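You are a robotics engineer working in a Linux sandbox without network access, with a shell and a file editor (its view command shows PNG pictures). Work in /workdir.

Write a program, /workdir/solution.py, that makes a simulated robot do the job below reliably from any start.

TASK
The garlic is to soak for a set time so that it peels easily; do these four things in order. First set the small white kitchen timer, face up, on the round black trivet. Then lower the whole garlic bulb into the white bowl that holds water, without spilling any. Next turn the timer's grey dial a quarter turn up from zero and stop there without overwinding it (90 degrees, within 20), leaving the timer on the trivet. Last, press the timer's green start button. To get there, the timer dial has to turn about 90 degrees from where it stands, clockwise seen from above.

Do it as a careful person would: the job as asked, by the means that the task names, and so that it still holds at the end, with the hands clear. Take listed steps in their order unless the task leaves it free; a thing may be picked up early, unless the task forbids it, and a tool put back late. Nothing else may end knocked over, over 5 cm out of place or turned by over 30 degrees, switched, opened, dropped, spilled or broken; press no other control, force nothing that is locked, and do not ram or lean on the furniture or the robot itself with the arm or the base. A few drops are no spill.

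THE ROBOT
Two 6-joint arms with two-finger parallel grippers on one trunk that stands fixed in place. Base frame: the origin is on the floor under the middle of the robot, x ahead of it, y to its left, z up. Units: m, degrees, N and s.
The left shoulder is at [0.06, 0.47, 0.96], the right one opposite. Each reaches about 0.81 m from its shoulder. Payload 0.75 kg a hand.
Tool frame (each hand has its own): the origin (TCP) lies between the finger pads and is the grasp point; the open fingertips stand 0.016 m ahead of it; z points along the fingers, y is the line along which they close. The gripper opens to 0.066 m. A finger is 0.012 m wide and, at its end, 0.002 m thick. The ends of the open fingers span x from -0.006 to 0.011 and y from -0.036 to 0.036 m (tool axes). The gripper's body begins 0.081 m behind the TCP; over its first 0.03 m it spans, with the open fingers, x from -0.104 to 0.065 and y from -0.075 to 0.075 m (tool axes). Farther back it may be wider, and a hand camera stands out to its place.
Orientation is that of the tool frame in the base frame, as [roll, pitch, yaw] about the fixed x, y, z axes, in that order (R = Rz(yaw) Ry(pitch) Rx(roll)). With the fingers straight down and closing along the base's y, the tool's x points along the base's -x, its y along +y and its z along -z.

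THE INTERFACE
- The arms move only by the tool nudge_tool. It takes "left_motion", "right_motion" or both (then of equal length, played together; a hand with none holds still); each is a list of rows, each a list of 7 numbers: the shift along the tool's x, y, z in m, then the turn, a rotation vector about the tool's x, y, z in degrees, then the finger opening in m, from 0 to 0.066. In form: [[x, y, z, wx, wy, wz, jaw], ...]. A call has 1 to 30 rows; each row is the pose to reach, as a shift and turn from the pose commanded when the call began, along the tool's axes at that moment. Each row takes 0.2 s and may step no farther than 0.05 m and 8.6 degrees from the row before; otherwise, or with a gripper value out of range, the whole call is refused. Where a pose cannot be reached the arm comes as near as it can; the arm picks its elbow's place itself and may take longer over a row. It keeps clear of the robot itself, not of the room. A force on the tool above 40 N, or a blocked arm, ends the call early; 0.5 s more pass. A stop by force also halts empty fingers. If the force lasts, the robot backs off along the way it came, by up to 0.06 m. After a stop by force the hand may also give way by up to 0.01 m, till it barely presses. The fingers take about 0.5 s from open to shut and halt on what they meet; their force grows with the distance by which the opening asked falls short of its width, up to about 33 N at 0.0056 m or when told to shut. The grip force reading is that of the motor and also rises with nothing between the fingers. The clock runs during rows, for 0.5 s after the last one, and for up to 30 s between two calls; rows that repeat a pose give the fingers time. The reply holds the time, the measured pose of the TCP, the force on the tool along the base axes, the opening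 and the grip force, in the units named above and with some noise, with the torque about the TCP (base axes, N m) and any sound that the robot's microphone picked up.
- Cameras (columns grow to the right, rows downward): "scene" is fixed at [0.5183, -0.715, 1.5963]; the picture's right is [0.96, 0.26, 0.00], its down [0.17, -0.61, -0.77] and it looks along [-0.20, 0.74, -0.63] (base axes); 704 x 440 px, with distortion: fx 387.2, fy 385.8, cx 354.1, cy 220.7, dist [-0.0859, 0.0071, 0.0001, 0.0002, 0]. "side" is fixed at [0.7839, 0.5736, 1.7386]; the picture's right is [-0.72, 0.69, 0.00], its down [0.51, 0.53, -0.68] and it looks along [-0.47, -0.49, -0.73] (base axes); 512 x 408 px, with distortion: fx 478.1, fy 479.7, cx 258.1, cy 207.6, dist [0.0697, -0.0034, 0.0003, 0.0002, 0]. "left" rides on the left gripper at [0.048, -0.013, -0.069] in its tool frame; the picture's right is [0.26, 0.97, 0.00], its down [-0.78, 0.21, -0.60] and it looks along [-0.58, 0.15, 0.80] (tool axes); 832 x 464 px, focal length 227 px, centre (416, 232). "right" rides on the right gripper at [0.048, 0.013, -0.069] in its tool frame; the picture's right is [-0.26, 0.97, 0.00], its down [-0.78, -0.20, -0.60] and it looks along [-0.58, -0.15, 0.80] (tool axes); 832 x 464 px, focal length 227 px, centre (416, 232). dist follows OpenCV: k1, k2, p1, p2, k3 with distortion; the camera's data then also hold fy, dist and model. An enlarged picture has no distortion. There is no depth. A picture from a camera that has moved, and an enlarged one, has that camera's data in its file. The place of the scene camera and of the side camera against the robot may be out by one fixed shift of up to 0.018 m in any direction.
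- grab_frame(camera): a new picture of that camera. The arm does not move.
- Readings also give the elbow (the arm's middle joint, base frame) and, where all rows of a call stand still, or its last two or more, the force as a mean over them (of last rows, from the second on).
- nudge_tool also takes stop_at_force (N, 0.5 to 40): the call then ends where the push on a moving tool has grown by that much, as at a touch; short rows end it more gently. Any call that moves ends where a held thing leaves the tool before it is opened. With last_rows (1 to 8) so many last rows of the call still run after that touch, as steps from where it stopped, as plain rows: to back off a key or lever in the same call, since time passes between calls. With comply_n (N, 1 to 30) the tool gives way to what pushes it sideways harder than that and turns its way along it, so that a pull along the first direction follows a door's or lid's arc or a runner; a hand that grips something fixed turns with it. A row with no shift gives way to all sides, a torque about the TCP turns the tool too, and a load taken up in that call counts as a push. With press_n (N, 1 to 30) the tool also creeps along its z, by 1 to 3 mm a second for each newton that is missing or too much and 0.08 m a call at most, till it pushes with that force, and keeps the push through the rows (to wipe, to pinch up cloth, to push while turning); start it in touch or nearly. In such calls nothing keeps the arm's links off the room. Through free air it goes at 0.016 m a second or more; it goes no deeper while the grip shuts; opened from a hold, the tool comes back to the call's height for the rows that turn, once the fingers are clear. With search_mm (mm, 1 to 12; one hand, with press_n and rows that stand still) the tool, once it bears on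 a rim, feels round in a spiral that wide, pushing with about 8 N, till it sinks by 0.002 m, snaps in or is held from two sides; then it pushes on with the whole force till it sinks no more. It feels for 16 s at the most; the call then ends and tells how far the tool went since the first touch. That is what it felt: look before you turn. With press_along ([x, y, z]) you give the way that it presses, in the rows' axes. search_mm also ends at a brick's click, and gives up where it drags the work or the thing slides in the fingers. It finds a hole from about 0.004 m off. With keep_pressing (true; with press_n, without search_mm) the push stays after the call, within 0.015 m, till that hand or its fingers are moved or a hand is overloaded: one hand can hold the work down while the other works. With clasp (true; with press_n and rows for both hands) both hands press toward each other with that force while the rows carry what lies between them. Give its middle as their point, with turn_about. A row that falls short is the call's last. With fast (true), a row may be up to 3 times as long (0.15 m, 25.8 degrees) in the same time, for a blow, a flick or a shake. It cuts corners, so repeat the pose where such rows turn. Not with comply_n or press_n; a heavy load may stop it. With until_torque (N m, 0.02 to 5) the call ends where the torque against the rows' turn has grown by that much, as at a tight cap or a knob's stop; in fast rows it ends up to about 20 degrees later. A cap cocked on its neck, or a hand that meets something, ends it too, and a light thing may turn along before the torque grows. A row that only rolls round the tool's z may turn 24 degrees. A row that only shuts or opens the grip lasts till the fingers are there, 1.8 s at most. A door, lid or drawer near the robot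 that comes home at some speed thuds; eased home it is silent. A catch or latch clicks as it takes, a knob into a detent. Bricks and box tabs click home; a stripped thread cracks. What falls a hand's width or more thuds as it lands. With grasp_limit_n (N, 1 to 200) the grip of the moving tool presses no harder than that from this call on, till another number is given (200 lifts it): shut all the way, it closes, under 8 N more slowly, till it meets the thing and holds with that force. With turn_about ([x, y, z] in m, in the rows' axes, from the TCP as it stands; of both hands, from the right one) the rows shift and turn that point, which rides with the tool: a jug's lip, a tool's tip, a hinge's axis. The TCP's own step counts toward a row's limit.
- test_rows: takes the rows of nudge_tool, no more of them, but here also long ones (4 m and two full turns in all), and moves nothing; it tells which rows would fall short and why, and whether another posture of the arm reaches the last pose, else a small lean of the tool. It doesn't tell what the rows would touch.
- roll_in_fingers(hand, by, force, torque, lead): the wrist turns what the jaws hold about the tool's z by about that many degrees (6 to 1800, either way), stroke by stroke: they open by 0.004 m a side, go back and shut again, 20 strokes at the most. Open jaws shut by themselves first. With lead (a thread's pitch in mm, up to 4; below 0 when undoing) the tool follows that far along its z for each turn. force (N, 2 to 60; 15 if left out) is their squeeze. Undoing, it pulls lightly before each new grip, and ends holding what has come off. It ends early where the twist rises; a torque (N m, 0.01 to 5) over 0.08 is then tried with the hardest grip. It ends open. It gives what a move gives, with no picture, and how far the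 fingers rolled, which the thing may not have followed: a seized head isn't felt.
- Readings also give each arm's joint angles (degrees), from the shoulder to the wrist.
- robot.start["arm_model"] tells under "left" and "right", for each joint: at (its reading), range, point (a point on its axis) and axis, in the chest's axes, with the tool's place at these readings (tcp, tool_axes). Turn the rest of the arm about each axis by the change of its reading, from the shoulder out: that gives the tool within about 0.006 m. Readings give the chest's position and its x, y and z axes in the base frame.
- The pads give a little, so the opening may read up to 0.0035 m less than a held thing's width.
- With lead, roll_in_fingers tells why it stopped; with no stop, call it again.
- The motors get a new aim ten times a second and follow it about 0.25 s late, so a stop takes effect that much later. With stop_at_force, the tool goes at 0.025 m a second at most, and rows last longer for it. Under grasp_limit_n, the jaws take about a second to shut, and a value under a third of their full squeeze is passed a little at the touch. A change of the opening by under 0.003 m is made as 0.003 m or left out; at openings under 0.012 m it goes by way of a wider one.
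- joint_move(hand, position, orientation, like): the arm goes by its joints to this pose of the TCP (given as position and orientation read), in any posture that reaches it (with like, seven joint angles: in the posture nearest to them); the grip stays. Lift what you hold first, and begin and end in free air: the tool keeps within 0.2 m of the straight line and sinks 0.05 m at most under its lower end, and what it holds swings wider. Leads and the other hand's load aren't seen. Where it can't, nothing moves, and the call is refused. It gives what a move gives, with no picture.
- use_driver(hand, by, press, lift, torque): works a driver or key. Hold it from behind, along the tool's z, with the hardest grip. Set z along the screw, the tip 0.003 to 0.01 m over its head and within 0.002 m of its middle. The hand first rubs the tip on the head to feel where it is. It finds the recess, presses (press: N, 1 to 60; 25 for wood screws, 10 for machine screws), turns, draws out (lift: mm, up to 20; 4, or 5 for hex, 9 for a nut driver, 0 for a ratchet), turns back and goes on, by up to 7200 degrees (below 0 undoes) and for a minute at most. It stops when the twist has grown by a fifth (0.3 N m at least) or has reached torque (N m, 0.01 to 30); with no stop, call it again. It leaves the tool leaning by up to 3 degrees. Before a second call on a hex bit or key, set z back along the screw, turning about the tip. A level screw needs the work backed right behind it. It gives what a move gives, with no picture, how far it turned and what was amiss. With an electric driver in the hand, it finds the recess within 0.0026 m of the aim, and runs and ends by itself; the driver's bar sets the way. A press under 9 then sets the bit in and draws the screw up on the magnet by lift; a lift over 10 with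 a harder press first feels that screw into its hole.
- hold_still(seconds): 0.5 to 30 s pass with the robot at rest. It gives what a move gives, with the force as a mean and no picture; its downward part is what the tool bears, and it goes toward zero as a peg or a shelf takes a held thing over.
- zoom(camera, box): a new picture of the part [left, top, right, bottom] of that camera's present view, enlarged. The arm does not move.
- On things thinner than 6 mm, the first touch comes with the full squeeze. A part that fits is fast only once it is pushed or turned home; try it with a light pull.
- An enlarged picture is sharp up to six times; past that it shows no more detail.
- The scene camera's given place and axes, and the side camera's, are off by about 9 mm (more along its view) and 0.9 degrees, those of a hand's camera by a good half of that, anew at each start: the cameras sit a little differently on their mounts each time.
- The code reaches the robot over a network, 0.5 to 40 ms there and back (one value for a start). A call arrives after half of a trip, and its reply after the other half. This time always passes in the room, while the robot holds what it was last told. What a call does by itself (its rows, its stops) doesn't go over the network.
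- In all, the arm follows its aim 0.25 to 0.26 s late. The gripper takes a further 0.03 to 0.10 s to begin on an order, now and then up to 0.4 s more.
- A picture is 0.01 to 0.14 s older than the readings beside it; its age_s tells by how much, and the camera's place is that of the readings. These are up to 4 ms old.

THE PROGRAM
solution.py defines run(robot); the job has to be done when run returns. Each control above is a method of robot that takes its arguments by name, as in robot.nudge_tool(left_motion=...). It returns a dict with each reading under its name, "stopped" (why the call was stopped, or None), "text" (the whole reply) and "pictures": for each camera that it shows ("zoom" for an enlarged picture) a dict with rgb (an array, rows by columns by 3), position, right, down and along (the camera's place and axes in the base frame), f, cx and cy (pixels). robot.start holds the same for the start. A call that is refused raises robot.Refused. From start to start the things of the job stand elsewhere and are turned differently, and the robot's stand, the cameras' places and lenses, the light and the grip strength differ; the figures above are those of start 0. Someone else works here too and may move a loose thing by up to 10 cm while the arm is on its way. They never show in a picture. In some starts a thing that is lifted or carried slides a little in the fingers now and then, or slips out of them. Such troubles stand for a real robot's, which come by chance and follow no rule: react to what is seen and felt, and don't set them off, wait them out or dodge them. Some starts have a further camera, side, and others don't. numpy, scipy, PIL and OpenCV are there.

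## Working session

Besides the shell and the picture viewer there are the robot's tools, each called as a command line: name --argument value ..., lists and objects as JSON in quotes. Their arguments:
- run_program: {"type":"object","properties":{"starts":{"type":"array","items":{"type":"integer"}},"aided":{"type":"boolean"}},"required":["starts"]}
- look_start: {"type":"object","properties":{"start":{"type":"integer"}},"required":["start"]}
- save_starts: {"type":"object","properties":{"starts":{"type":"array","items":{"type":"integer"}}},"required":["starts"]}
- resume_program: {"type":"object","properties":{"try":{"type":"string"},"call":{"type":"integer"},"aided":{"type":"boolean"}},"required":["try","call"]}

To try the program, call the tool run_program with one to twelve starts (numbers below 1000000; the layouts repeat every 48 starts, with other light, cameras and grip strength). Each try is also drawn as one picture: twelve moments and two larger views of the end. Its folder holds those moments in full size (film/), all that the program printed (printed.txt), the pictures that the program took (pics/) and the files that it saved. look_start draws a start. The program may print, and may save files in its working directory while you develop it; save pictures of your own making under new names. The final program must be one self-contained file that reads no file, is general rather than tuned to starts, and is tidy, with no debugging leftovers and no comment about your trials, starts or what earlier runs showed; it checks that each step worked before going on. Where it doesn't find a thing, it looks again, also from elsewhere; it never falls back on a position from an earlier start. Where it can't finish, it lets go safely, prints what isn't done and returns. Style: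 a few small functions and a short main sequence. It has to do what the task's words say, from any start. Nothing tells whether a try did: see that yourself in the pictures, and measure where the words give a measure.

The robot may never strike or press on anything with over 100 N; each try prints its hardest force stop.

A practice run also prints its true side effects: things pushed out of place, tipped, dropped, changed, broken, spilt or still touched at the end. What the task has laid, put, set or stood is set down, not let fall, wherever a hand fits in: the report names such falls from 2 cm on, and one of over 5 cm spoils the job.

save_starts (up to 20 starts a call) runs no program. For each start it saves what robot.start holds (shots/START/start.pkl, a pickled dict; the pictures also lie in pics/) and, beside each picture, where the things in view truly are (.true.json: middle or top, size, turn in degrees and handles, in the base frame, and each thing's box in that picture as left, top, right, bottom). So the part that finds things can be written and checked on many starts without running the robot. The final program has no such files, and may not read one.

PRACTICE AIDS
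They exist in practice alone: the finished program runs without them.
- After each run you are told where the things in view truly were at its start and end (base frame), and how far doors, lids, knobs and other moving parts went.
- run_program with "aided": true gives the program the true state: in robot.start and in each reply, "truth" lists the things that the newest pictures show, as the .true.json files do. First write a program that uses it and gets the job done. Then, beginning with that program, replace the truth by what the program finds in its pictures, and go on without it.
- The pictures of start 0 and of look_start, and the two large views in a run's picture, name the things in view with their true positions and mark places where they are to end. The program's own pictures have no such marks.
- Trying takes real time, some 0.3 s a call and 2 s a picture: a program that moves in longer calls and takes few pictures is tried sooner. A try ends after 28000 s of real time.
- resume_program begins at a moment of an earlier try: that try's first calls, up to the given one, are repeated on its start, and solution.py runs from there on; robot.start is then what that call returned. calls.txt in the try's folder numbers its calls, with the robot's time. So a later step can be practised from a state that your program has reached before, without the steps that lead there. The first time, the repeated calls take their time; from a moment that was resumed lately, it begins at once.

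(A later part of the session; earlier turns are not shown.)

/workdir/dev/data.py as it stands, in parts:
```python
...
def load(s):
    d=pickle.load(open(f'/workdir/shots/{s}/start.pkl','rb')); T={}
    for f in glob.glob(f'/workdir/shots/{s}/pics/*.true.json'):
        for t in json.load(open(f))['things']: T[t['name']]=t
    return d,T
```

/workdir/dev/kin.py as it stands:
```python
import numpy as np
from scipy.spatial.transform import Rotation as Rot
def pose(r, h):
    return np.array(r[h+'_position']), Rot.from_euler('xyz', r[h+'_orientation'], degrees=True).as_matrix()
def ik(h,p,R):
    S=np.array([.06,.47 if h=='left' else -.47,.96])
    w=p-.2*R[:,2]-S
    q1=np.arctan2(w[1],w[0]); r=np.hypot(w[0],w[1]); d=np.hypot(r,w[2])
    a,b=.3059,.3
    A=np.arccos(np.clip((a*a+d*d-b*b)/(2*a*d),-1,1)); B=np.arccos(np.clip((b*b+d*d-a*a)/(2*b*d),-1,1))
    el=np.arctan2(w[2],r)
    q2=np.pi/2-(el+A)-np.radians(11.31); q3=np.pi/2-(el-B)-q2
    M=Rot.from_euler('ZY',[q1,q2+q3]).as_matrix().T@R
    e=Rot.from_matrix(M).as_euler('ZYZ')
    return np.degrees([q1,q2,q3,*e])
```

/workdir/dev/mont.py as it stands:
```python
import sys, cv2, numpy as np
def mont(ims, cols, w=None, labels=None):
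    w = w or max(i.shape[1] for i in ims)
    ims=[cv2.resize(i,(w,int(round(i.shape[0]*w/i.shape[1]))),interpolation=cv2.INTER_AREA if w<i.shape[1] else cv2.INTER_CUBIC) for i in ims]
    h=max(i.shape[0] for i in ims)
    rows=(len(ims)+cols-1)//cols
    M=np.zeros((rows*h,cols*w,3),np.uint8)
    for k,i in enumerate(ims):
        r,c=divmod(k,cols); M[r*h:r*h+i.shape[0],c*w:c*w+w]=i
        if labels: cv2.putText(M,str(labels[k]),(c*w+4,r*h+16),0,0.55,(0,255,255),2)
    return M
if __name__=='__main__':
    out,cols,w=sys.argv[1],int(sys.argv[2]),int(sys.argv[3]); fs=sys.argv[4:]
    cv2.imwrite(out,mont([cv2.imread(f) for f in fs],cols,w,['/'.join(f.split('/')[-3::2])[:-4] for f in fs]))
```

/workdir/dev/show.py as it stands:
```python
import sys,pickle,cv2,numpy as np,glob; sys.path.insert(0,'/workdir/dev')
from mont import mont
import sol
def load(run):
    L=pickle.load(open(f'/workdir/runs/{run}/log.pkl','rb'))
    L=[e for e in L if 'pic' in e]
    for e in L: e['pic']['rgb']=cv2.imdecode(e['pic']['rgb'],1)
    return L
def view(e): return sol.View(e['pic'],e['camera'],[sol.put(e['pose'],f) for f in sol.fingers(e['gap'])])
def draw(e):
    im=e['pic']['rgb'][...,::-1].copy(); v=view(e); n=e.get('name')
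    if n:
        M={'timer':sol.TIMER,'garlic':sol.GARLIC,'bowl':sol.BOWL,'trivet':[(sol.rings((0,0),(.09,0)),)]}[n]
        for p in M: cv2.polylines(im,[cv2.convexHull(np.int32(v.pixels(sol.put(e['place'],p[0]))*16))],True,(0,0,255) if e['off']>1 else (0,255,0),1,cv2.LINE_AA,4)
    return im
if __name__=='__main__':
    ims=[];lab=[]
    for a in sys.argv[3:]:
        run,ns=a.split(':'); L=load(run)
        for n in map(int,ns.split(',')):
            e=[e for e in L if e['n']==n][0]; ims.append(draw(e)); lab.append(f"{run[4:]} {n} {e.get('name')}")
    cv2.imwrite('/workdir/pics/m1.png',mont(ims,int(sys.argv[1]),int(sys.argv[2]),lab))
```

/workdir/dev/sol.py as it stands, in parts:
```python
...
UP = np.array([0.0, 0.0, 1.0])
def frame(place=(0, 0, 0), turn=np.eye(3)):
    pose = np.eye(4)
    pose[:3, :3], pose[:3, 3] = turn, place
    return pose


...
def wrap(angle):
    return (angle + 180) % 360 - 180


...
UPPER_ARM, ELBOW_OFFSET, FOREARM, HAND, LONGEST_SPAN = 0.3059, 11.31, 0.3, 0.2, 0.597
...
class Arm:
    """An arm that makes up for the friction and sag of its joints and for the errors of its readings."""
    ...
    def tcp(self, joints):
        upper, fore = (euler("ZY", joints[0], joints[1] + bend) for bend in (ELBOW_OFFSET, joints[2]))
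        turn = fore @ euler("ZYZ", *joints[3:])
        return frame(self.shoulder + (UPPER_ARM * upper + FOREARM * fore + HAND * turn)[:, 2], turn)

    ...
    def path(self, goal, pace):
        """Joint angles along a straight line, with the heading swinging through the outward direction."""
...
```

```bash
cd /workdir && cat runs/011_start24/trace.txt | cut -c1-220
```

```text
spot timer [ 408 -236  942] tilt 0.0 yaw -169 true-err [22.   6.1] -0.3
spot trivet [348 -42 938] tilt 0.0 true-err [21.   5.1]
spot garlic [346 125 940] tilt 0.0 true-err [23.2  3.3]
spot bowl [402 273 988] tilt 0.0 true-err [18.5  0.2]
  1 l move [ 390  470 1310] sw0 ln65 err [ 5.3  4.5 -9. ] 1.8 F [ 8. -2. 13.] gap 65.9 
  3 l move [ 300  470 1180] sw0 ln-0 err [ 2.1  0.6 -1.9] 0.5 F [-1.  2.  2.] gap 65.9 
  4 r move [ 390 -470 1310] sw0 ln65 err [ 7.  -2.6 -9.8] 1.5 F [ 9.  2. 12.] gap 65.9 
  6 r move [ 300 -470 1180] sw0 ln-0 err [ 0.8 -0.9  0.4] 0.4 F [ 0. -0.  4.] gap 65.9 
  7 r move [ 323  -79 1092] sw0 ln16 err [-3.9  2.1  4.7] 1.1 F [ -5. -10.  -5.] gap 65.9 
  8 r look trivet off 16.1 [332 -44 938] tilt 0.0 true-err [5.  3.1] [0.7300000190734863]
  9 r move [ 378 -256 1066] sw0 ln16 err [-3.1  2.7  2.5] 1.0 F [12.  9.  7.] gap 65.9 
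 10 r look timer off 18.9 [ 387 -241  943] tilt 0.1 yaw -170 true-err [0.9 1.3] -1.2 wr [1.6 0.8 0.4]
 11 r look timer off 0.2 [ 387 -241  942] tilt 0.1 yaw -170 true-err [0.9 1.4] -1.2 wr [1.6 0.9 0.4]
    dial -3.1 {'now': 0.0}
 12 r move [ 399 -228 1009] sw68 ln-0 err [ 1.  -1.3 -2.4] 0.7 F [-11. -10.  -5.] gap 65.9 
 13 r look timer off 0.2 [ 387 -241  942] tilt 0.5 yaw -170 true-err [0.6 1.1] -0.8 wr [1.7 1.1 0.2]
 14 r move [ 399 -229  971] sw68 ln0 err [0.2 1.5 1. ] 0.5 F [2. 1. 6.] gap 65.9 
 15 r look timer off inf [ 387 -241  942] tilt 0.5 yaw -170 true-err [ 58.6 -22.9] 3.2 wr [1.7 1.1 0.2]
Trying again: the timer is not where it was.
 16 r grip 66 -> 65.9 0.1N
 17 r move [ 399 -228 1021] sw68 ln0 err [-1.1 -0.5  1.6] 0.3 F [ 1. -0. -8.] gap 65.9 
 18 r move [ 308  -81 1092] sw0 ln16 err [1.3 0.2 0.6] 0.3 F [ -7. -14.  -8.] gap 65.9 
 19 r look trivet off 6.0 [326 -44 938] tilt 0.0 true-err [-1.   3.1] [0.75]
 20 r move [ 358 -261 1066] sw0 ln16 err [ 0.3 -0.6 -2.7] 0.4 F [11. 10.  6.] gap 65.9 
 21 r look timer off 74.0 [ 319 -212  943] tilt 0.3 yaw -176 true-err [0.6 1. ] -0.9 wr [1.7 1.  0.1]
 22 r move [ 293 -237 1067] sw0 ln16 err [ 0.7 -0.5 -0.3] 0.3 F [10.  9.  5.] gap 65.9 
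 23 r look timer off 0.4 [ 319 -212  944] tilt 0.6 yaw -176 true-err [0.5 1.3] -0.8 wr [ 1.6  0.9 -0. ]
 24 r look timer off 0.2 [ 319 -212  943] tilt 0.1 yaw -176 true-err [0.8 1.3] -0.7 wr [ 1.6  0.9 -0. ]
    dial -1.7 {'now': 0.0}
 25 r move [ 332 -201 1010] sw51 ln0 err [-0.7  0.6  0.9] 0.2 F [-10. -12.  -6.] gap 65.9 
 26 r look timer off 0.3 [ 319 -212  942] tilt 0.3 yaw -175 true-err [0.8 1.5] -0.5 wr [ 1.6  1.  -0.2]
 27 r move [ 332 -201  971] sw52 ln0 err [-1.1  0.6 -0.7] 0.2 F [1. 0. 6.] gap 65.9 
 28 r look timer off 0.5 [ 318 -212  942] tilt 0.4 yaw -175 true-err [0.3 1.3] 0.1 wr [ 1.7  1.  -0.7]
 29 r grip 23 -> 23.0 0.0N
 30 r move [ 332 -200  955] sw52 ln-0 err [0.5 0.1 1.4] 0.3 F [ 2. -1.  6.] gap 23.0 
 31 r move [ 332 -200  948] sw52 ln-0 err [-0.1 -0.5 -0.3] 0.1 F [ 3.  2. 10.] gap 23.0 
 32 r grip 0 -> 6.2 32.9N
 33 r move [ 331 -201  989] sw52 ln-0 err [-0.3 -0.4  0.1] 0.4 F [ 1.  1. -9.] gap 5.9 
 34 r look timer off 0.6 [ 318 -212  983] tilt 1.3 yaw -174 true-err [0.5 2. ] 0.3 wr [ 1.8  1.1 -1.1]
   !! 35 stopped in row 10 (right hand): the held thing left the tool; the commanded pose is now the measured one ['stopped in row 10 (right hand): the held thing left the tool; the commanded pose is now the measured one
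 35 r move [323 -61 989] sw-101 ln-0 err [   7.4 -111.4    1. ] 111.6 F [-4. -4. -2.] gap 0.0 
Trying again: the right arm was stopped: stopped in row 10 (right hand): the held thing left the tool; the commanded pose is now the measured one.
 36 r grip 66 -> 65.6 0.1N
 37 r move [ 330 -172 1039] sw20 ln0 err [-1.1 -2.6  3.5] 0.6 F [ 2.  2. -7.] gap 65.6 
 38 r move [ 303  -81 1092] sw0 ln16 err [-0.5 -1.2  3.3] 0.7 F [ -8. -14.  -8.] gap 65.6 
 39 r look trivet off 0.0 [326 -44 938] tilt 0.0 true-err [-1.   3.1] [0.7900000214576721]
 40 r move [ 292 -237 1107] sw0 ln16 err [-0.5 -1.3 -4.7] 1.3 F [6. 7. 3.] gap 65.6 
 41 r look timer off 23.9 [ 325 -189  944] tilt 0.4 yaw 165 true-err [-0.3  0.9] 0.4 wr [ 1.8  1.1 -1.1]
 42 r look timer off 0.8 [ 325 -188  943] tilt 0.4 yaw 165 true-err [0.1 1.5] 0.0 wr [ 1.8  1.1 -0.6]
    dial -1.0 {'now': 0.0}
 43 r move [ 342 -182 1010] sw30 ln-0 err [2.5 2.9 1.6] 0.8 F [-10. -12.  -6.] gap 65.6 
 44 r look timer off 0.5 [ 325 -188  942] tilt 0.2 yaw 165 true-err [0.1 2. ] -0.2 wr [ 1.8  1.3 -0.3]
 45 r move [ 341 -182  971] sw30 ln0 err [-0.8  0.1 -1. ] 0.4 F [1. 1. 6.] gap 65.6 
 46 r look timer off 0.4 [ 325 -188  942] tilt 0.1 yaw 165 true-err [0.1 2.3] 0.1 wr [ 1.9  1.2 -0.6]
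 47 r grip 23 -> 22.7 0.0N
 48 r move [ 341 -182  956] sw30 ln-0 err [-0.8  0.1  1.5] 0.3 F [1. 1. 6.] gap 22.7 
 49 r move [ 341 -182  949] sw30 ln-0 err [-0.7  0.3 -0.6] 0.2 F [1. 1. 7.] gap 22.7 
 50 r grip 0 -> 5.9 32.9N
 51 r move [ 341 -181  989] sw30 ln-0 err [ 0.7 -0.4 -0.2] 0.5 F [ 1.  2. -9.] gap 5.9 
 52 r look timer off 1.4 [ 324 -188  983] tilt 0.5 yaw 166 true-err [0.4 2.2] 0.6 wr [ 2.   1.3 -0.9]
   !! 53 stopped in row 15 (right hand): the held thing left the tool; the commanded pose is now the measured one ['stopped in row 15 (right hand): the held thing left the tool; the commanded pose is now the measured one
 53 r move [323 -61 989] sw-101 ln-0 err [ 11.2 -79.    0.1] 78.3 F [-6. -9. -5.] gap 0.0 
Trying again: the right arm was stopped: stopped in row 15 (right hand): the held thing left the tool; the commanded pose is now the measured one.
 54 r grip 66 -> 65.9 0.1N
 55 r move [ 335 -139 1039] sw-16 ln-0 err [-1.1 -2.1  3.8] 0.6 F [-11. -14.  -8.] gap 65.9 
 56 r move [ 303  -81 1092] sw0 ln16 err [-1.3 -2.3  4.7] 0.6 F [ 2.  1. -5.] gap 65.9 
 57 r look trivet off 0.0 [326 -44 938] tilt 0.0 true-err [-1.   3.1] [0.6899999976158142]
 58 r move [ 300 -214 1107] sw0 ln16 err [ 4.5 -3.5 -2.7] 0.2 F [ 8. 11.  6.] gap 65.9 
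 59 r look timer off 35.9 [ 331 -153  958] tilt 16.4 yaw 128 true-err [ 0.  -1.5] 0.3 wr [ 2.   1.3 -0.9]
 60 r move [ 308 -180 1082] sw0 ln16 err [ 0.1  2.2 -0.4] 0.1 F [ -6. -10.  -7.] gap 65.9 
 61 r look timer off 0.8 [ 331 -152  958] tilt 16.1 yaw 128 true-err [ 0.3 -0.7] 0.3 wr [ 2.   1.3 -0.9]
 62 r look timer off 0.3 [ 331 -152  958] tilt 15.8 yaw 128 true-err [ 0.4 -0.5] 0.2 wr [ 2.   1.3 -0.9]
    dial -2.2 {'now': 0.0}
 63 r move [ 352 -174 1019] sw-7 ln7 err [-5.   1.7 -1.3] 0.9 F [-12.  -9.  -5.] gap 65.9 
 64 r look timer off 1.0 [ 332 -153  955] tilt 16.5 yaw 128 true-err [ 0.5 -1.5] 0.4 wr [ 2.   1.3 -0.9]
 65 r move [ 350 -165  980] sw-8 ln7 err [ 1.8  1.9 -0.2] 0.2 F [2. 0. 6.] gap 65.9 
 66 r look timer off 0.2 [ 332 -152  955] tilt 16.5 yaw 128 true-err [ 0.5 -1.4] 0.3 wr [ 2.   1.3 -0.9]
 67 r grip 23 -> 23.0 0.1N
 68 r move [ 349 -161  965] sw-8 ln7 err [-0.3  0.9 -0.3] 0.3 F [ 2. -0.  5.] gap 23.0 
 69 r move [ 349 -159  959] sw-8 ln7 err [-1.1 -0.5 -0.4] 0.4 F [ 0. -1.  6.] gap 23.0 
 70 r grip 0 -> 6.2 32.9N
 71 r move [ 347 -160  989] sw-8 ln7 err [ 1.8 -1.  -0.1] 0.5 F [ 2.  0. -9.] gap 5.9 
 72 r look timer off 0.5 [ 334 -154  986] tilt 16.1 yaw 130 true-err [ 0.6 -1.8] 0.2 wr [ 2.   1.3 -0.9]
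 73 r move [323 -61 989] sw-100 ln-0 err [-0.6  0.1  3.2] 1.2 F [-10. -18.  -8.] gap 5.9 
 74 r look timer off 1.0 [327 -46 986] tilt 0.4 yaw 47 true-err [1.  3.2] 0.6 wr [ 2.1  1.2 -1. ]
 75 r look trivet off inf [326 -44 938] tilt 0.0 true-err [-1.   3.1] [0.20000000298023224]
 76 r move [323 -61 979] sw-100 ln-0 err [-3.2  1.3 -2. ] 0.4 F [1. 2. 6.] gap 5.9 
 77 r move [323 -61 967] sw-100 ln-0 err [-3.1 -0.5 -0.1] 0.8 F [ 2.  9. 23.] gap 5.9 3
 78 r grip 24 -> 24.0 0.0N
 79 r move [ 321  -61 1017] sw-100 ln-0 err [ 0.5 -1.1  0.7] 0.4 F [-12. -18.  -8.] gap 24.0 
 80 r grip 66 -> 65.9 0.1N
Not done: set the timer on the trivet; lower the garlic into the water; wind the dial a quarter turn; press the start button
 81 r move [ 300 -470 1180] sw0 ln-0 err [  8.9 -10.8  -5.7] 2.1 F [-10.   2. -12.] gap 65.9 
```

```bash
cd /workdir && cat runs/011_start5/trace.txt | cut -c1-200; ls runs/011_start5 runs/011_start5/film
```

```text
spot timer [ 657 -285  942] tilt 0.0 yaw -114 true-err [14.   3.6] -0.0
spot trivet [ 650 -126  938] tilt 0.0 true-err [10.1  4.1]
spot garlic [541  16 940] tilt 0.0 true-err [7.5 2.1]
spot bowl [573 235 988] tilt 0.0 true-err [7.  3.9]
  1 l move [ 390  470 1310] sw0 ln65 err [ 2.9 -0.8 -3.8] 0.7 F [ 8. -2. 14.] gap 66.0 
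  3 l move [ 300  470 1180] sw0 ln-0 err [0.2 0.9 0.6] 0.5 F [ 2. -1.  6.] gap 66.0 
  4 r move [ 390 -470 1310] sw0 ln65 err [ 5.9  3.  -7. ] 1.3 F [ 8. -2. 14.] gap 66.0 
  6 r move [ 300 -470 1180] sw0 ln-0 err [-0.1  0.7  0.6] 0.6 F [1. 0. 6.] gap 66.0 
  7 r move [ 569 -173 1067] sw0 ln36 err [ 5.6 -8.4 -4.6] 1.3 F [-19. -12.  -9.] gap 66.0 
  8 r look trivet off 5.7 [ 646 -122  938] tilt 0.0 true-err [6.1 8.1] [0.7099999785423279]
  9 r move [ 599 -303 1056] sw0 ln28 err [-2.2 -0.6  0.1] 0.4 F [-22.  -6. -10.] gap 66.0 
 10 r look timer off 11.6 [ 644 -289  945] tilt 0.1 yaw -116 true-err [ 1.4 -0.3] -2.3 wr [-1.1  0.9 -0.5]
 11 r look timer off 0.1 [ 644 -289  945] tilt 0.1 yaw -116 true-err [ 1.3 -0.4] -2.3 wr [-1.1  1.  -0.5]
    dial -0.5 {'now': 0.0}
 12 r move [ 604 -254  999] sw-47 ln44 err [-0.4 -1.7 -1.3] 0.6 F [-19. -14.  -6.] gap 66.0 
 13 r look timer off 5.1 [ 641 -284  944] tilt 0.2 yaw -114 true-err [-1.6  4.6] 0.5 wr [ 0.1  1.1 -3.3]
 14 r move [ 624 -262  970] sw-43 ln44 err [ 1.9 -0.7  0.6] 0.3 F [3. 3. 7.] gap 66.0 
 15 r look timer off 0.2 [ 641 -284  944] tilt 0.2 yaw -113 true-err [-1.8  4.6] 0.7 wr [ 0.1  1.1 -3.5]
 16 r grip 23 -> 22.6 0.1N
 17 r move [ 633 -266  959] sw-43 ln44 err [0.4 0.2 1.5] 0.4 F [-20. -11.  -2.] gap 22.6 
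 18 r move [ 638 -268  954] sw-42 ln44 err [1.2 0.9 0.3] 0.2 F [-20. -12.  -4.] gap 22.6 
 19 r grip 0 -> 6.2 23.9N
 20 r move [ 639 -267  992] sw-42 ln44 err [-2.2 -0.3 -1.7] 0.5 F [ -1.  -1. -12.] gap 6.2 
 21 r look timer off 1.6 [ 639 -283  980] tilt 0.3 yaw -114 true-err [-1.5  4.7] 0.5 wr [ 0.   1.1 -3.3]
 23 r move [ 630 -128  992] sw45 ln44 err [ 1.5 -1.6  2.1] 1.0 F [-33. -11.  -9.] gap 6.2 
 24 r look timer off 0.7 [ 649 -124  984] tilt 0.8 yaw -15 true-err [0.6 1. ] -0.9 wr [ 0.1  1.2 -3.1]
 25 r look trivet off 8.5 [ 640 -128  938] tilt 0.0 true-err [0.1 2.1] [0.20999999344348907]
   !! 26 stopped in row 3 (right hand): the force on the tool passed its limit at 40 N (the readings are from after the stop); the commanded pose is now the measured one ['stopped in row 3 (right hand
 26 r move [ 630 -128  982] sw45 ln44 err [ 0.1 -2.   9.3] 0.3 F [-33. -13.  -8.] gap 6.2 
Trying again: the right arm was stopped: stopped in row 3 (right hand): the force on the tool passed its limit at 40 N (the readings are from after the stop); the commanded pose is now the measured on
 27 r grip 66 -> 65.9 0.0N
 28 r move [ 622 -164 1027] sw47 ln44 err [  2.3   2.4 -23.7] 2.0 F [35. 13.  5.] gap 65.9 
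 29 r move [ 559 -176 1067] sw0 ln36 err [ -0.4   0.9 -16.1] 1.3 F [20. 12.  5.] gap 65.9 
 30 r look trivet off 2.0 [ 640 -126  938] tilt 0.0 true-err [0.1 4.1] [0.5299999713897705]
 31 r move [ 577 -166 1082] sw0 ln40 err [  3.3   0.6 -14.3] 1.1 F [-17.  -9.  -6.] gap 65.9 
 32 r look timer off 3.7 [ 645 -123  964] tilt 0.3 yaw -14 true-err [-1.   1.8] -0.3 wr [ 0.1  1.1 -3.1]
 33 r look timer off 0.0 [ 645 -123  964] tilt 0.3 yaw -14 true-err [-0.9  1.9] -0.2 wr [ 0.1  1.  -3.2]
    dial -2.3 {'now': 0.0}
 34 r move [ 300 -470 1180] sw0 ln-0 err [-5.4 11.4  6. ] 2.1 F [  2.   2. -10.] gap 65.9 
 35 l move [ 511  263 1116] sw0 ln28 err [-0.1  0.1  3.5] 0.8 F [-15.   8.  -9.] gap 66.0 
 36 l look bowl off 17.3 [568 218 997] tilt 7.1 true-err [  1.7 -12.6] []
 37 l move [ 499   56 1019] sw0 ln36 err [ 0.4  1.5 -0.9] 0.3 F [-16.  14.  -5.] gap 66.0 
 38 l look garlic off 15.9 [529   5 950] tilt 0.0 true-err [-4.  -8.9] []
 39 l move [509  25 990] sw0 ln36 err [ 1.1 -0.8  1. ] 0.2 F [-16.  17.  -5.] gap 66.0 
 40 l look garlic off 1.9 [527   6 947] tilt 0.0 true-err [-5.5 -7.7] []
 41 l move [523  11 956] sw0 ln36 err [-0.7  2.1 -0.6] 0.2 F [-17.  18.  -3.] gap 66.0 
 42 l look garlic off 2.5 [528   9 944] tilt 0.0 true-err [-5.4 -5.2] []
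 43 l grip 66 -> 66.0 0.1N
 44 l move [529   7 941] sw-0 ln36 err [-0.2 -1.1  1.3] 0.1 F [-18.  17.  -3.] gap 66.0 
 45 l move [532   4 935] sw-0 ln36 err [ 1.1 -0.9  0.4] 0.5 F [-19.  18.  -4.] gap 66.0 
 46 l grip 0 -> 54.7 16.5N
 47 l move [ 533    3 1021] sw-1 ln36 err [-0.5  1.4 -2.7] 0.8 F [-23.  23. -11.] gap 54.7 
 48 l move [ 571  217 1016] sw0 ln18 err [-1.5 -2.9  4.2] 1.3 F [10. -6. -3.] gap 54.7 
 49 l move [ 571  217 1016] sw0 ln18 err [-0.5  0.4  2.2] 0.2 F [-24.  12. -11.] gap 54.7 
 50 l look bowl off inf [568 218 997] tilt 7.1 true-err [  1.7 -12.6] []
 51 l move [571 217 998] sw0 ln18 err [ 1.9 -0.5 -2.6] 0.5 F [ 27. -14.   6.] gap 54.7 
 52 l move [571 217 953] sw0 ln18 err [0.8 0.2 2. ] 0.4 F [-2.  0.  3.] gap 54.9 
 53 l move [571 217 943] sw0 ln18 err [-0.7  1.3  0.3] 0.2 F [ 7. -3.  9.] gap 54.9 0.5
 54 l grip 66 -> 65.7 0.0N
 55 l move [ 546  231 1027] sw-0 ln18 err [-1.4  0.5 -2.7] 0.4 F [ 0. -1. -9.] gap 65.9 
 56 l move [ 507  249 1125] sw0 ln28 err [-0.9 -0.4 -1.1] 0.6 F [18. -8. 10.] gap 65.9 
 57 l look bowl off 1.7 [567 217 996] tilt 6.7 true-err [  0.6 -13.9] []
 58 l move [ 300  470 1180] sw0 ln-0 err [ 2.1 -1.5 -0.3] 1.1 F [12. -0. 10.] gap 65.9 
 59 r move [ 574 -165 1063] sw0 ln40 err [ 3.  -3.5 -7.3] 0.9 F [-19. -10.  -6.] gap 65.9 
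 60 r look timer off 0.3 [ 645 -123  965] tilt 0.1 yaw -14 true-err [-0.7  1.6] -0.3 wr [ 0.1  1.  -3.1]
 61 r look timer off 0.1 [ 646 -124  965] tilt 0.2 yaw -15 true-err [-0.5  1.4] -0.6 wr [-0.1  0.9 -2.8]
    dial -4.2 {'now': 0.0}
 62 r move [ 619 -184 1012] sw52 ln52 err [ 4.2 -9.5  3.2] 1.3 F [-30.  -4.  -6.] gap 65.9 
 63 r look timer off 3.1 [ 648 -126  962] tilt 0.2 yaw -15 true-err [ 1.6 -0.8] -0.6 wr [ 0.   0.8 -2.9]
 64 r move [ 626 -157  986] sw51 ln52 err [-0.1  1.  -0.7] 0.4 F [-28.  -9.  -3.] gap 65.9 
 65 r look timer off 0.5 [ 647 -126  962] tilt 0.2 yaw -14 true-err [ 1.2 -0.7] -0.4 wr [ 0.   0.8 -3.1]
 66 r grip 23 -> 23.3 0.0N
 67 r move [ 628 -145  977] sw50 ln52 err [ 0.4  0.2 -0.7] 0.3 F [-30. -10.  -4.] gap 23.3 
 68 r move [ 629 -140  972] sw50 ln52 err [0.9 0.1 2.2] 0.4 F [-9. -3.  2.] gap 23.3 
 69 r move [ 629 -140  972] sw50 ln52 err [0.  0.8 1.6] 0.4 F [8. 3. 5.] gap 23.3 
 70 r grip 0 -> 6.1 24.0N
   !! 71 stopped in row 3 (right hand): the force on the tool passed its limit at 40 N (the readings are from after the stop); the commanded pose is now the measured one ['stopped in row 3 (right hand
 71 r move [ 629 -139  973] sw50 ln52 err [-1.9 -0.6 -1.9] 1.4 F [-14.  -4.  -2.] gap 6.2 10
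Trying again: the right arm was stopped: stopped in row 3 (right hand): the force on the tool passed its limit at 40 N (the readings are from after the stop); the commanded pose is now the measured on
 72 r grip 66 -> 66.0 0.0N
 73 r move [ 621 -178 1002] sw51 ln53 err [ 0.7 -1.5  5.4] 0.4 F [33.  8.  2.] gap 66.0 
 74 r move [ 576 -168 1061] sw0 ln40 err [ -4.7  -1.  -12.6] 1.4 F [ 4.  2. -8.] gap 66.0 
 75 r look timer off 4.7 [ 649 -121  965] tilt 0.2 yaw -5 true-err [-0.5  1.8] -0.4 wr [ 0.1  0.9 -3.2]
 76 r look timer off 0.2 [ 648 -121  965] tilt 0.1 yaw -5 true-err [-0.7  1.9] -0.2 wr [ 0.1  0.9 -3.2]
    dial 0.3 {'now': 0.4}
 77 r move [ 628 -185 1012] sw58 ln52 err [-0.1  0.1 12.7] 1.4 F [-34.  -6.  -8.] gap 66.0 
 78 r look timer off 2.8 [ 651 -123  962] tilt 0.1 yaw -5 true-err [1.6 0.4] -0.4 wr [ 0.1  0.9 -3.1]
 79 r move [ 633 -156  986] sw56 ln52 err [ 0.6  1.5 10.5] 0.9 F [-28.  -9.  -4.] gap 66.0 
 80 r look timer off 0.3 [ 650 -123  962] tilt 0.1 yaw -5 true-err [1.4 0.3] -0.4 wr [ 0.2  0.9 -3.1]
 81 r grip 23 -> 23.1 0.0N
 82 r move [ 634 -145  977] sw55 ln52 err [ 3.1 -3.   0.6] 1.3 F [8. 1. 6.] gap 23.1 
 83 r move [ 635 -139  973] sw54 ln52 err [-1.   1.  -1.1] 0.5 F [-24.  -7.  -2.] gap 23.1 
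 84 r grip 0 -> 6.2 24.1N
   !! 85 stopped in row 3 (right hand): the force on the tool passed its limit at 40 N (the readings are from after the stop); the commanded pose is now the measured one ['stopped in row 3 (right hand
 85 r move [ 634 -138  971] sw53 ln52 err [-2.  -1.6  2.9] 0.4 F [-29.  -8.  -6.] gap 6.2 10
Trying again: the right arm was stopped: stopped in row 3 (right hand): the force on the tool passed its limit at 40 N (the readings are from after the stop); the commanded pose is now the measured on
 86 r grip 66 -> 66.0 0.1N
   !! 87 None ['heard: click']
 87 r move [ 628 -179 1005] sw57 ln52 err [  3.6   0.2 -18.3] 1.8 F [37. 10.  2.] gap 66.0 
 88 r move [ 579 -165 1061] sw0 ln40 err [ -5.6  -2.4 -16.8] 1.9 F [ -1.  -2. -10.] gap 66.0 
 89 r look timer off 4.1 [ 646 -123  965] tilt 0.1 yaw -5 true-err [-0.8  2.5] -0.1 wr [ 0.2  1.  -3.1]
 90 r look timer off 0.3 [ 646 -122  965] tilt 0.1 yaw -5 true-err [-0.8  2.6] -0.0 wr [ 0.1  1.  -3.1]
    dial -0.7 {'now': 0.5}
Trying again: no hand can reach there.
 91 r grip 66 -> 66.0 0.0N
 92 r move [ 547 -184 1085] sw0 ln38 err [ -2.6  -4.1 -10.3] 1.1 F [19. 12.  5.] gap 66.0 
 93 r move [ 575 -165 1063] sw0 ln40 err [-2.5  0.1 -5.9] 0.6 F [-13.  -9.  -3.] gap 66.0 
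 94 r look timer off 0.2 [ 646 -122  964] tilt 0.1 yaw -5 true-err [-0.9  2.8] -0.1 wr [ 0.1  1.  -3.1]
 95 r look timer off 0.2 [ 646 -122  964] tilt 0.1 yaw -5 true-err [-1.   2.9] -0.0 wr [ 0.1  1.  -3.1]
    dial -0.8 {'now': 0.5}
Trying again: no hand can reach there.
Not done: wind the dial a quarter turn; press the start button
 96 r move [ 300 -470 1180] sw0 ln-0 err [-0.4  6.2  1.7] 1.3 F [ 0.  2. -9.] gap 66.0 
runs/011_start5:
calls.txt
film
film.png
log.pkl
pics
printed.txt
solution.py
trace.txt

runs/011_start5/film:
00_0s.png
01_13s.png
02_25s.png
03_37s.png
04_51s.png
05_63s.png
06_70s.png
07_83s.png
08_96s.png
09_108s.png
10_121s.png
11_134s.png
```

```bash
cd /workdir && cat runs/011_start24/printed.txt | cut -c1-300; echo; grep -n "bowl\|garlic" runs/011_start10/trace.txt | cut -c1-200; python3 dev/build.py dev/sol.py; python3 dev/show.py 3 560 011_start24:34,52,59 011_start5:36,50,57,42,65,25; cat dev/t7.py; cat dev/data.py
```

```text
Trying again: the timer is not where it was.
   !! 35 stopped in row 10 (right hand): the held thing left the tool; the commanded pose is now the measured one ['stopped in row 10 (right hand): the held thing left the tool; the commanded pose is now the measured one']
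Trying again: the right arm was stopped: stopped in row 10 (right hand): the held thing left the tool; the commanded pose is now the measured one.
   !! 53 stopped in row 15 (right hand): the held thing left the tool; the commanded pose is now the measured one ['stopped in row 15 (right hand): the held thing left the tool; the commanded pose is now the measured one']
Trying again: the right arm was stopped: stopped in row 15 (right hand): the held thing left the tool; the commanded pose is now the measured one.
Not done: set the timer on the trivet; lower the garlic into the water; wind the dial a quarter turn; press the start button

3:spot garlic [489 117 940] tilt 0.0 true-err [ 14.8 -31.5]
4:spot bowl False
5:spot bowl False
48:spot bowl False
49:spot bowl False
51:spot bowl False
53:spot bowl False
55:spot bowl [565 332 988] tilt 0.0 true-err [-1.3  0.4]
57: 52 l look bowl off 2.1 [567 334 985] tilt 1.0 true-err [0.5 1.5] []
59: 54 l look garlic off 40.9 [474 155 938] tilt 0.0 true-err [0.4 6.8] []
61: 56 l look garlic off 1.6 [473 156 939] tilt 0.0 true-err [-0.7  8. ] []
63: 58 l look garlic off 0.4 [474 156 938] tilt 0.0 true-err [-0.3  8.1] []
65: 60 l look garlic off 0.4 [474 156 936] tilt 0.0 true-err [-0.4  8.4] []
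72: 67 l look bowl off inf [567 334 985] tilt 1.0 true-err [0.5 1.5] []
79: 74 l look bowl off 0.2 [566 333 985] tilt 1.1 true-err [0.5 1.3] []
import sys,time; sys.path.insert(0,'dev')
from data import load
import sol; from sol import *
sol.DBG=[]
class R: pass
def desc(arm,p):
    h,l,r=Rotation.from_matrix(p[:3,:3]@DOWN).as_euler('ZYX',degrees=True)
    return f"({wrap(h-arm.outwards(p[:3,3])):.0f},{-l:.0f},r{np.hypot(*(p[:2,3]-arm.shoulder[:2])):.2f},s{np.linalg.norm(arm.wrist(p)):.3f})"
for s in range(36):
    d,T=load(s); r=R(); r.start=dict(d,pictures={}); k=Kitchen(r)
    for n,m in(('timer','kitchen timer'),('trivet','trivet'),('garlic','garlic bulb'),('bowl','cereal bowl')):
        k.places[n]=level([*T[m]['centre'][:2],THINGS[n][1]],T[m]['yaw'] if n=='timer' else 0)
    t=time.time(); tm=k.places['timer']
    try:
        arm,P=k.choose(carrying_plans(k,tm,0,k.places['trivet']))
        out=f"{arm.side} {'END' if abs(tm[:3,1]@P[0][:3,1])>.7 else ''} {desc(arm,P[0])} {desc(arm,P[1])}"
        tm=k.places['timer']=P[1]@np.linalg.inv(P[0])@tm
        arm,P=k.choose(winding_plans(k,tm,0))
        out+=f" | {arm.side} {'END' if abs(tm[:3,1]@P[0][:3,1])>.7 else ''} {desc(arm,P[0])} {desc(arm,P[2])}"
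    except Setback as e: out+=' FAIL'
    print(s,out,round(time.time()-t,1)); out=''
import pickle, json, glob, numpy as np
def load(s):
    d=pickle.load(open(f'/workdir/shots/{s}/start.pkl','rb')); T={}
    for f in glob.glob(f'/workdir/shots/{s}/pics/*.true.json'):
        for t in json.load(open(f))['things']: T[t['name']]=t
    return d,T
```

View /workdir/pics/m1.png

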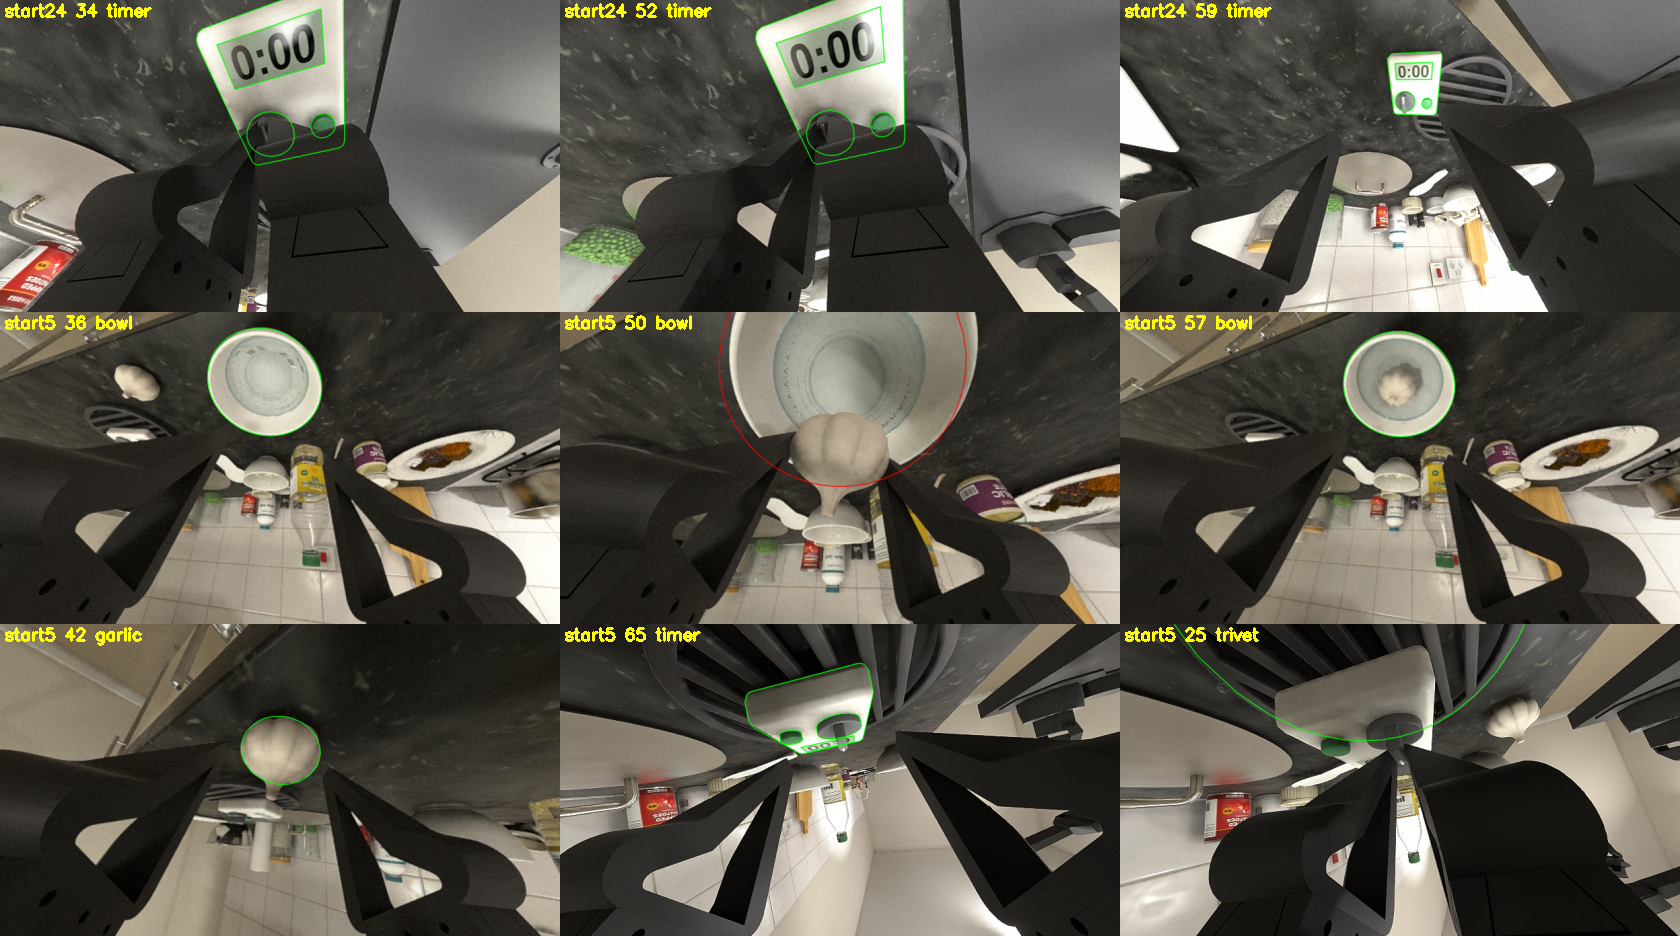

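```bash
cd /workdir && cat > dev/t8.py <<'E'
import sys,pickle,glob; sys.path.insert(0,'dev')
import sol; from sol import *
np.set_printoptions(precision=2,suppress=True,linewidth=200)
class R: pass
def jac(arm,q):
    T=arm.tcp(q); J=[]
    for s in 0.01*np.eye(6):
        U=arm.tcp(q+s); J.append(np.r_[U[:3,3]-T[:3,3],Rotation.from_matrix(U[:3,:3]@T[:3,:3].T).as_rotvec()]/np.radians(.01))
    return np.array(J)
for run in sys.argv[1:]:
    L=pickle.load(open(f'runs/{run}/log.pkl','rb'))
    stop=min([int(l.split()[1]) for l in open(f'runs/{run}/trace.txt') if l.startswith('   !!') and 'stopped' in l]+[999]) if run.startswith('011') else 999
    for side in('left','right'):
        E=[e for e in L if 'cmd' in e and e['side']==side and (e['n']<stop or side=='left')]
        if len(E)<8: continue
        r=R(); r.start=E[0]['r']; arm=Arm(r,side)
        tau=np.array([jac(arm,e['q'])@np.r_[e['r'][side+'_contact_force'],e['r'][side+'_wrist_torque']] for e in E])
        d=np.array([e['cmd']-e['q'] for e in E]); d=wrap(d)
        reach=np.array([np.hypot(*(arm.tcp(e['q'])@frame(-HAND*UP))[:2,3]-arm.shoulder[:2]) for e in E])
        out=[]
        for j in range(6):
            A=np.c_[d[:,j],np.ones(len(E)),reach-.33]; c=np.linalg.lstsq(A,-tau[:,j],rcond=None)[0]
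            out.append(f"j{j+1} K{np.degrees(c[0]):.0f} fr{np.median(abs(tau[:,j])):.2f} res{np.std(A@c+tau[:,j]):.2f}")
        print(run,side,len(E),' | '.join(out))
E
python3 dev/t8.py 011_start5 011_start10 011_start24; python3 - <<'E'
import sys; sys.path.insert(0,'/workdir/dev')
from data import load; import numpy as np
r=[]
for s in range(36):
    d,T=load(s); c=np.array(T['trivet']['centre'][:2])
    r.append((round(min(np.hypot(*(c-(.06,y))) for y in(.47,-.47)),3),round(np.hypot(*(c-(.06,-.47))),3),s))
print([tuple(map(float,x)) for x in sorted(r)[::-1]])
E
```

```text
011_start5 left 17 j1 K74 fr0.27 res0.35 | j2 K12 fr2.07 res2.31 | j3 K305 fr5.86 res3.91 | j4 K14 fr0.09 res0.10 | j5 K230 fr4.29 res3.10 | j6 K-3 fr0.03 res0.04
011_start5 right 10 j1 K455 fr0.91 res1.49 | j2 K91 fr2.18 res1.99 | j3 K299 fr5.76 res1.96 | j4 K29 fr0.51 res0.53 | j5 K-102 fr4.15 res1.88 | j6 K-6 fr0.03 res0.03
011_start10 left 29 j1 K20 fr0.38 res0.44 | j2 K30 fr2.00 res2.24 | j3 K243 fr2.92 res2.79 | j4 K18 fr0.16 res0.15 | j5 K-83 fr0.70 res2.61 | j6 K2 fr0.04 res0.04
011_start10 right 16 j1 K-52 fr0.47 res1.32 | j2 K29 fr0.94 res2.47 | j3 K361 fr3.99 res2.74 | j4 K20 fr0.22 res0.27 | j5 K-0 fr2.59 res3.53 | j6 K-2 fr0.04 res0.06
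011_start24 right 15 j1 K35 fr0.47 res0.26 | j2 K76 fr1.33 res1.45 | j3 K332 fr3.43 res1.82 | j4 K15 fr0.14 res0.13 | j5 K48 fr2.68 res1.69 | j6 K0 fr0.03 res0.02
[(0.683, 0.683, 10.0), (0.672, 0.672, 5.0), (0.659, 0.659, 6.0), (0.651, 0.651, 33.0), (0.651, 0.651, 32.0), (0.636, 0.636, 31.0), (0.622, 0.652, 30.0), (0.622, 0.622, 11.0), (0.615, 0.615, 34.0), (0.607, 0.607, 3.0), (0.603, 0.603, 25.0), (0.599, 0.64, 27.0), (0.597, 0.597, 28.0), (0.589, 0.589, 18.0), (0.587, 0.59, 14.0), (0.585, 0.604, 7.0), (0.584, 0.584, 21.0), (0.58, 0.58, 0.0), (0.575, 0.575, 22.0), (0.56, 0.56, 19.0), (0.56, 0.56, 12.0), (0.557, 0.557, 35.0), (0.557, 0.557, 9.0), (0.557, 0.557, 8.0), (0.553, 0.553, 20.0), (0.552, 0.66, 16.0), (0.552, 0.66, 15.0), (0.551, 0.551, 29.0), (0.541, 0.541, 26.0), (0.537, 0.537, 13.0), (0.535, 0.535, 4.0), (0.516, 0.721, 1.0), (0.505, 0.505, 23.0), (0.504, 0.598, 2.0), (0.5, 0.5, 24.0), (0.474, 0.693, 17.0)]
```

```bash
cd /workdir && cat > dev/t8.py <<'E'
import sys,pickle,glob; sys.path.insert(0,'dev')
import sol; from sol import *
np.set_printoptions(precision=2,suppress=True,linewidth=200)
class R: pass
def jac(arm,q,back=0):
    f=lambda q:(arm.tcp(q)@frame(-back*UP))[:3,3]
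    return np.array([(f(q+s)-f(q))/np.radians(.01) for s in 0.01*np.eye(6)])
for run in sys.argv[1:]:
    L=pickle.load(open(f'runs/{run}/log.pkl','rb'))
    stop=min([int(l.split()[1]) for l in open(f'runs/{run}/trace.txt') if l.startswith('   !!') and 'stopped' in l]+[999]) if run.startswith('011') else 999
    for side in('left','right'):
        E=[e for e in L if 'cmd' in e and e['side']==side and (e['n']<stop or side=='left')]
        if len(E)<8: continue
        r=R(); r.start=E[0]['r']; arm=Arm(r,side)
        d=wrap(np.array([e['cmd']-e['q'] for e in E]))
        reach=np.array([np.hypot(*(arm.tcp(e['q'])@frame(-HAND*UP))[:2,3]-arm.shoulder[:2]) for e in E])
        for back in(0,.2):
            tau=np.array([jac(arm,e['q'],back)@e['r'][side+'_contact_force'] for e in E]); out=[]
            for j in range(3):
                A=np.c_[d[:,j],np.ones(len(E)),reach-.33]; c=np.linalg.lstsq(A,-tau[:,j],rcond=None)[0]
                out.append(f"j{j+1} K{np.degrees(c[0]):.0f} {c[1:]} fr{np.median(abs(tau[:,j])):.2f} res{np.std(A@c+tau[:,j]):.2f}")
            print(run,side,len(E),back,' | '.join(out))
E
python3 dev/t8.py 011_start5 011_start10 011_start24
```

```text
011_start5 left 17 0 j1 K68 [ 0.06 -1.14] fr0.29 res0.36 | j2 K15 [ 0.05 -7.81] fr1.76 res2.47 | j3 K299 [ -0.85 -21.09] fr5.78 res4.00
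011_start5 left 17 0.2 j1 K42 [ 0.04 -0.63] fr0.26 res0.30 | j2 K165 [-0.18  8.33] fr2.49 res0.65 | j3 K139 [-0.4  -7.32] fr1.62 res1.06
011_start5 right 10 0 j1 K490 [  8.63 -35.81] fr1.08 res1.55 | j2 K89 [ 0.31 -9.22] fr2.31 res2.18 | j3 K314 [ -0.13 -16.43] fr5.82 res2.06
011_start5 right 10 0.2 j1 K86 [ 1.49 -7.26] fr0.43 res0.32 | j2 K143 [1.14 8.45] fr1.83 res0.80 | j3 K177 [ 0.3  -4.88] fr2.25 res0.85
011_start10 left 29 0 j1 K20 [ 0.34 -2.46] fr0.37 res0.44 | j2 K34 [-0.6   5.98] fr2.36 res2.46 | j3 K257 [  1.34 -11.41] fr3.28 res2.84
011_start10 left 29 0.2 j1 K24 [ 0.33 -2.17] fr0.34 res0.38 | j2 K129 [0.33 8.27] fr2.30 res0.84 | j3 K91 [ 0.24 -1.22] fr1.74 res1.44
011_start10 right 16 0 j1 K-40 [ 0.35 -2.8 ] fr0.40 res1.35 | j2 K34 [0.04 4.11] fr1.04 res2.66 | j3 K380 [ 2.68 -7.23] fr4.24 res2.65
011_start10 right 16 0.2 j1 K47 [-0.63  3.67] fr0.31 res0.30 | j2 K159 [0.62 8.55] fr2.38 res0.52 | j3 K119 [ 0.56 -2.1 ] fr1.46 res1.27
011_start24 right 15 0 j1 K36 [-0.14  6.8 ] fr0.44 res0.27 | j2 K84 [  0.88 -10.04] fr1.19 res1.60 | j3 K350 [  1.22 -21.97] fr3.84 res1.88
011_start24 right 15 0.2 j1 K31 [-0.07  5.11] fr0.37 res0.22 | j2 K159 [0.84 4.63] fr2.29 res0.35 | j3 K228 [ 0.65 -5.47] fr1.85 res0.74
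```

```bash
cd /workdir && cat dev/logs.py dev/t5.py; cat runs/009_start0/printed.txt | grep -n -i "heard\|click\|'time'" | cut -c1-300
```

```text
import glob,pickle,numpy as np,sys
sys.path[:0]=['/workdir/dev','/workdir/src']
from kin import pose
from scipy.spatial.transform import Rotation as Rot
cams,C=pickle.load(open('/workdir/dev/cams.pkl','rb'))
def F(p,R):
    M=np.eye(4);M[:3,:3]=R;M[:3,3]=p;return M
def entries(tags,pat='runs/00[56]_start*/log.pkl'):
    for f in sorted(glob.glob(pat)):
        for e in pickle.load(open(f,'rb')):
            if e['kind']=='pic' and e['tag'] in tags:
                H=F(*pose(e['r'],e['h'])); pic=e['pic']; c=C[cams[f,e['h']]]
                G=F(pic['position'],np.transpose([pic[k] for k in('right','down','along')]))
                e['H']=H; e['cam']=H@np.linalg.inv(F(c[:3],Rot.from_rotvec(c[3:]).as_matrix()))@np.linalg.inv(H)@G
                e['T']={t['name']:t for t in e['truth']}; e['f']=f.split('_')[1].split('/')[0]
                yield e
import sys,time,warnings; sys.path.insert(0,'dev'); warnings.simplefilter('ignore')
from logs import *; from data import load; from mont import mont
import a_seeing as S; from a_seeing import *
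S.DBG=[]
np.set_printoptions(precision=2,suppress=True,linewidth=200)
def hv(e):
    return View(e['pic'],e['cam'],[put(e['H']@TIP,p) for p in fingers(e['r'][e['h']+'_finger_gap'])])
def views():
    for s in range(36):
        d,T=load(s)
        for c in('scene','side'): yield f'{s}{c}',View(d['pictures'][c]),T,d['pictures'][c]['rgb']
    for e in entries(['garlic bulb','cereal bowl','trivet']):
        yield e['f']+e['tag'][0],hv(e),e['T'],e['pic']['rgb']
if __name__=='__main__':
    ims=[];lab=[]; tp=[];fp=[]; cr={True:[],False:[]}
    for n,v,T,rgb in views():
        t=np.array(T['garlic bulb']['centre']) if 'garlic bulb' in T else np.zeros(3); hit=False
        for g in round_guesses(v,None,GARLIC_MIDDLE,GARLIC_RADIUS,False):
            P,s,m=fit(v,GARLIC,g,[.01,.01,.002]+[1e-3]*3,.012,.004)
            q=v.at_height(v.pixels(P[:3,3]),GARLIC_MIDDLE); ok=bool(np.linalg.norm(q[:2]-t[:2])<.05); hit|=ok
            size=np.linalg.norm(q-v.eye)/np.linalg.norm(P[:3,3]-v.eye)
            b=v.camera[:3,:3].copy(); d=P[:3,3]-v.eye; d/=np.linalg.norm(d); u=np.cross(d,(1,0,0));u/=np.linalg.norm(u); F=frame(P[:3,3],np.c_[u,np.cross(d,u),d])
            a=v.shade(put(F,rings((0,0),(.018,0)))); o=v.shade(put(F,rings((0,0),(.036,0))))
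            con=np.nanpercentile(a-o,[15,50])
            cr[ok].append((n,round(float(s[0]),2),round(float(m[0]),2),round(float(size),2),con.round(),v.pixels(P[:3,3]),v.scale(P[:3,3]),rgb))
        if not hit and n[-1] not in 'ct': print('miss',n); ims.append(rgb[...,::-1]); lab.append(n)
    for ok in(True,False):
        L=sorted(cr[ok],key=lambda r:r[4][0]*(1 if ok else -1))[:24]
        print(ok,len(cr[ok])); [print('  ',r[:5]) for r in L]
        cr[ok]=[cv2.resize(cv2.getRectSubPix(r[7],(int(r[6]*.13),)*2,tuple(map(float,r[5]))),(110,110))[...,::-1] for r in L]
    cv2.imwrite('pics/m2.png',mont(cr[True]+cr[False],12,110))
    if ims: cv2.imwrite('pics/m1.png',mont(ims[:6],3,500,lab))
1:   !! 150 None ['heard: click']
```

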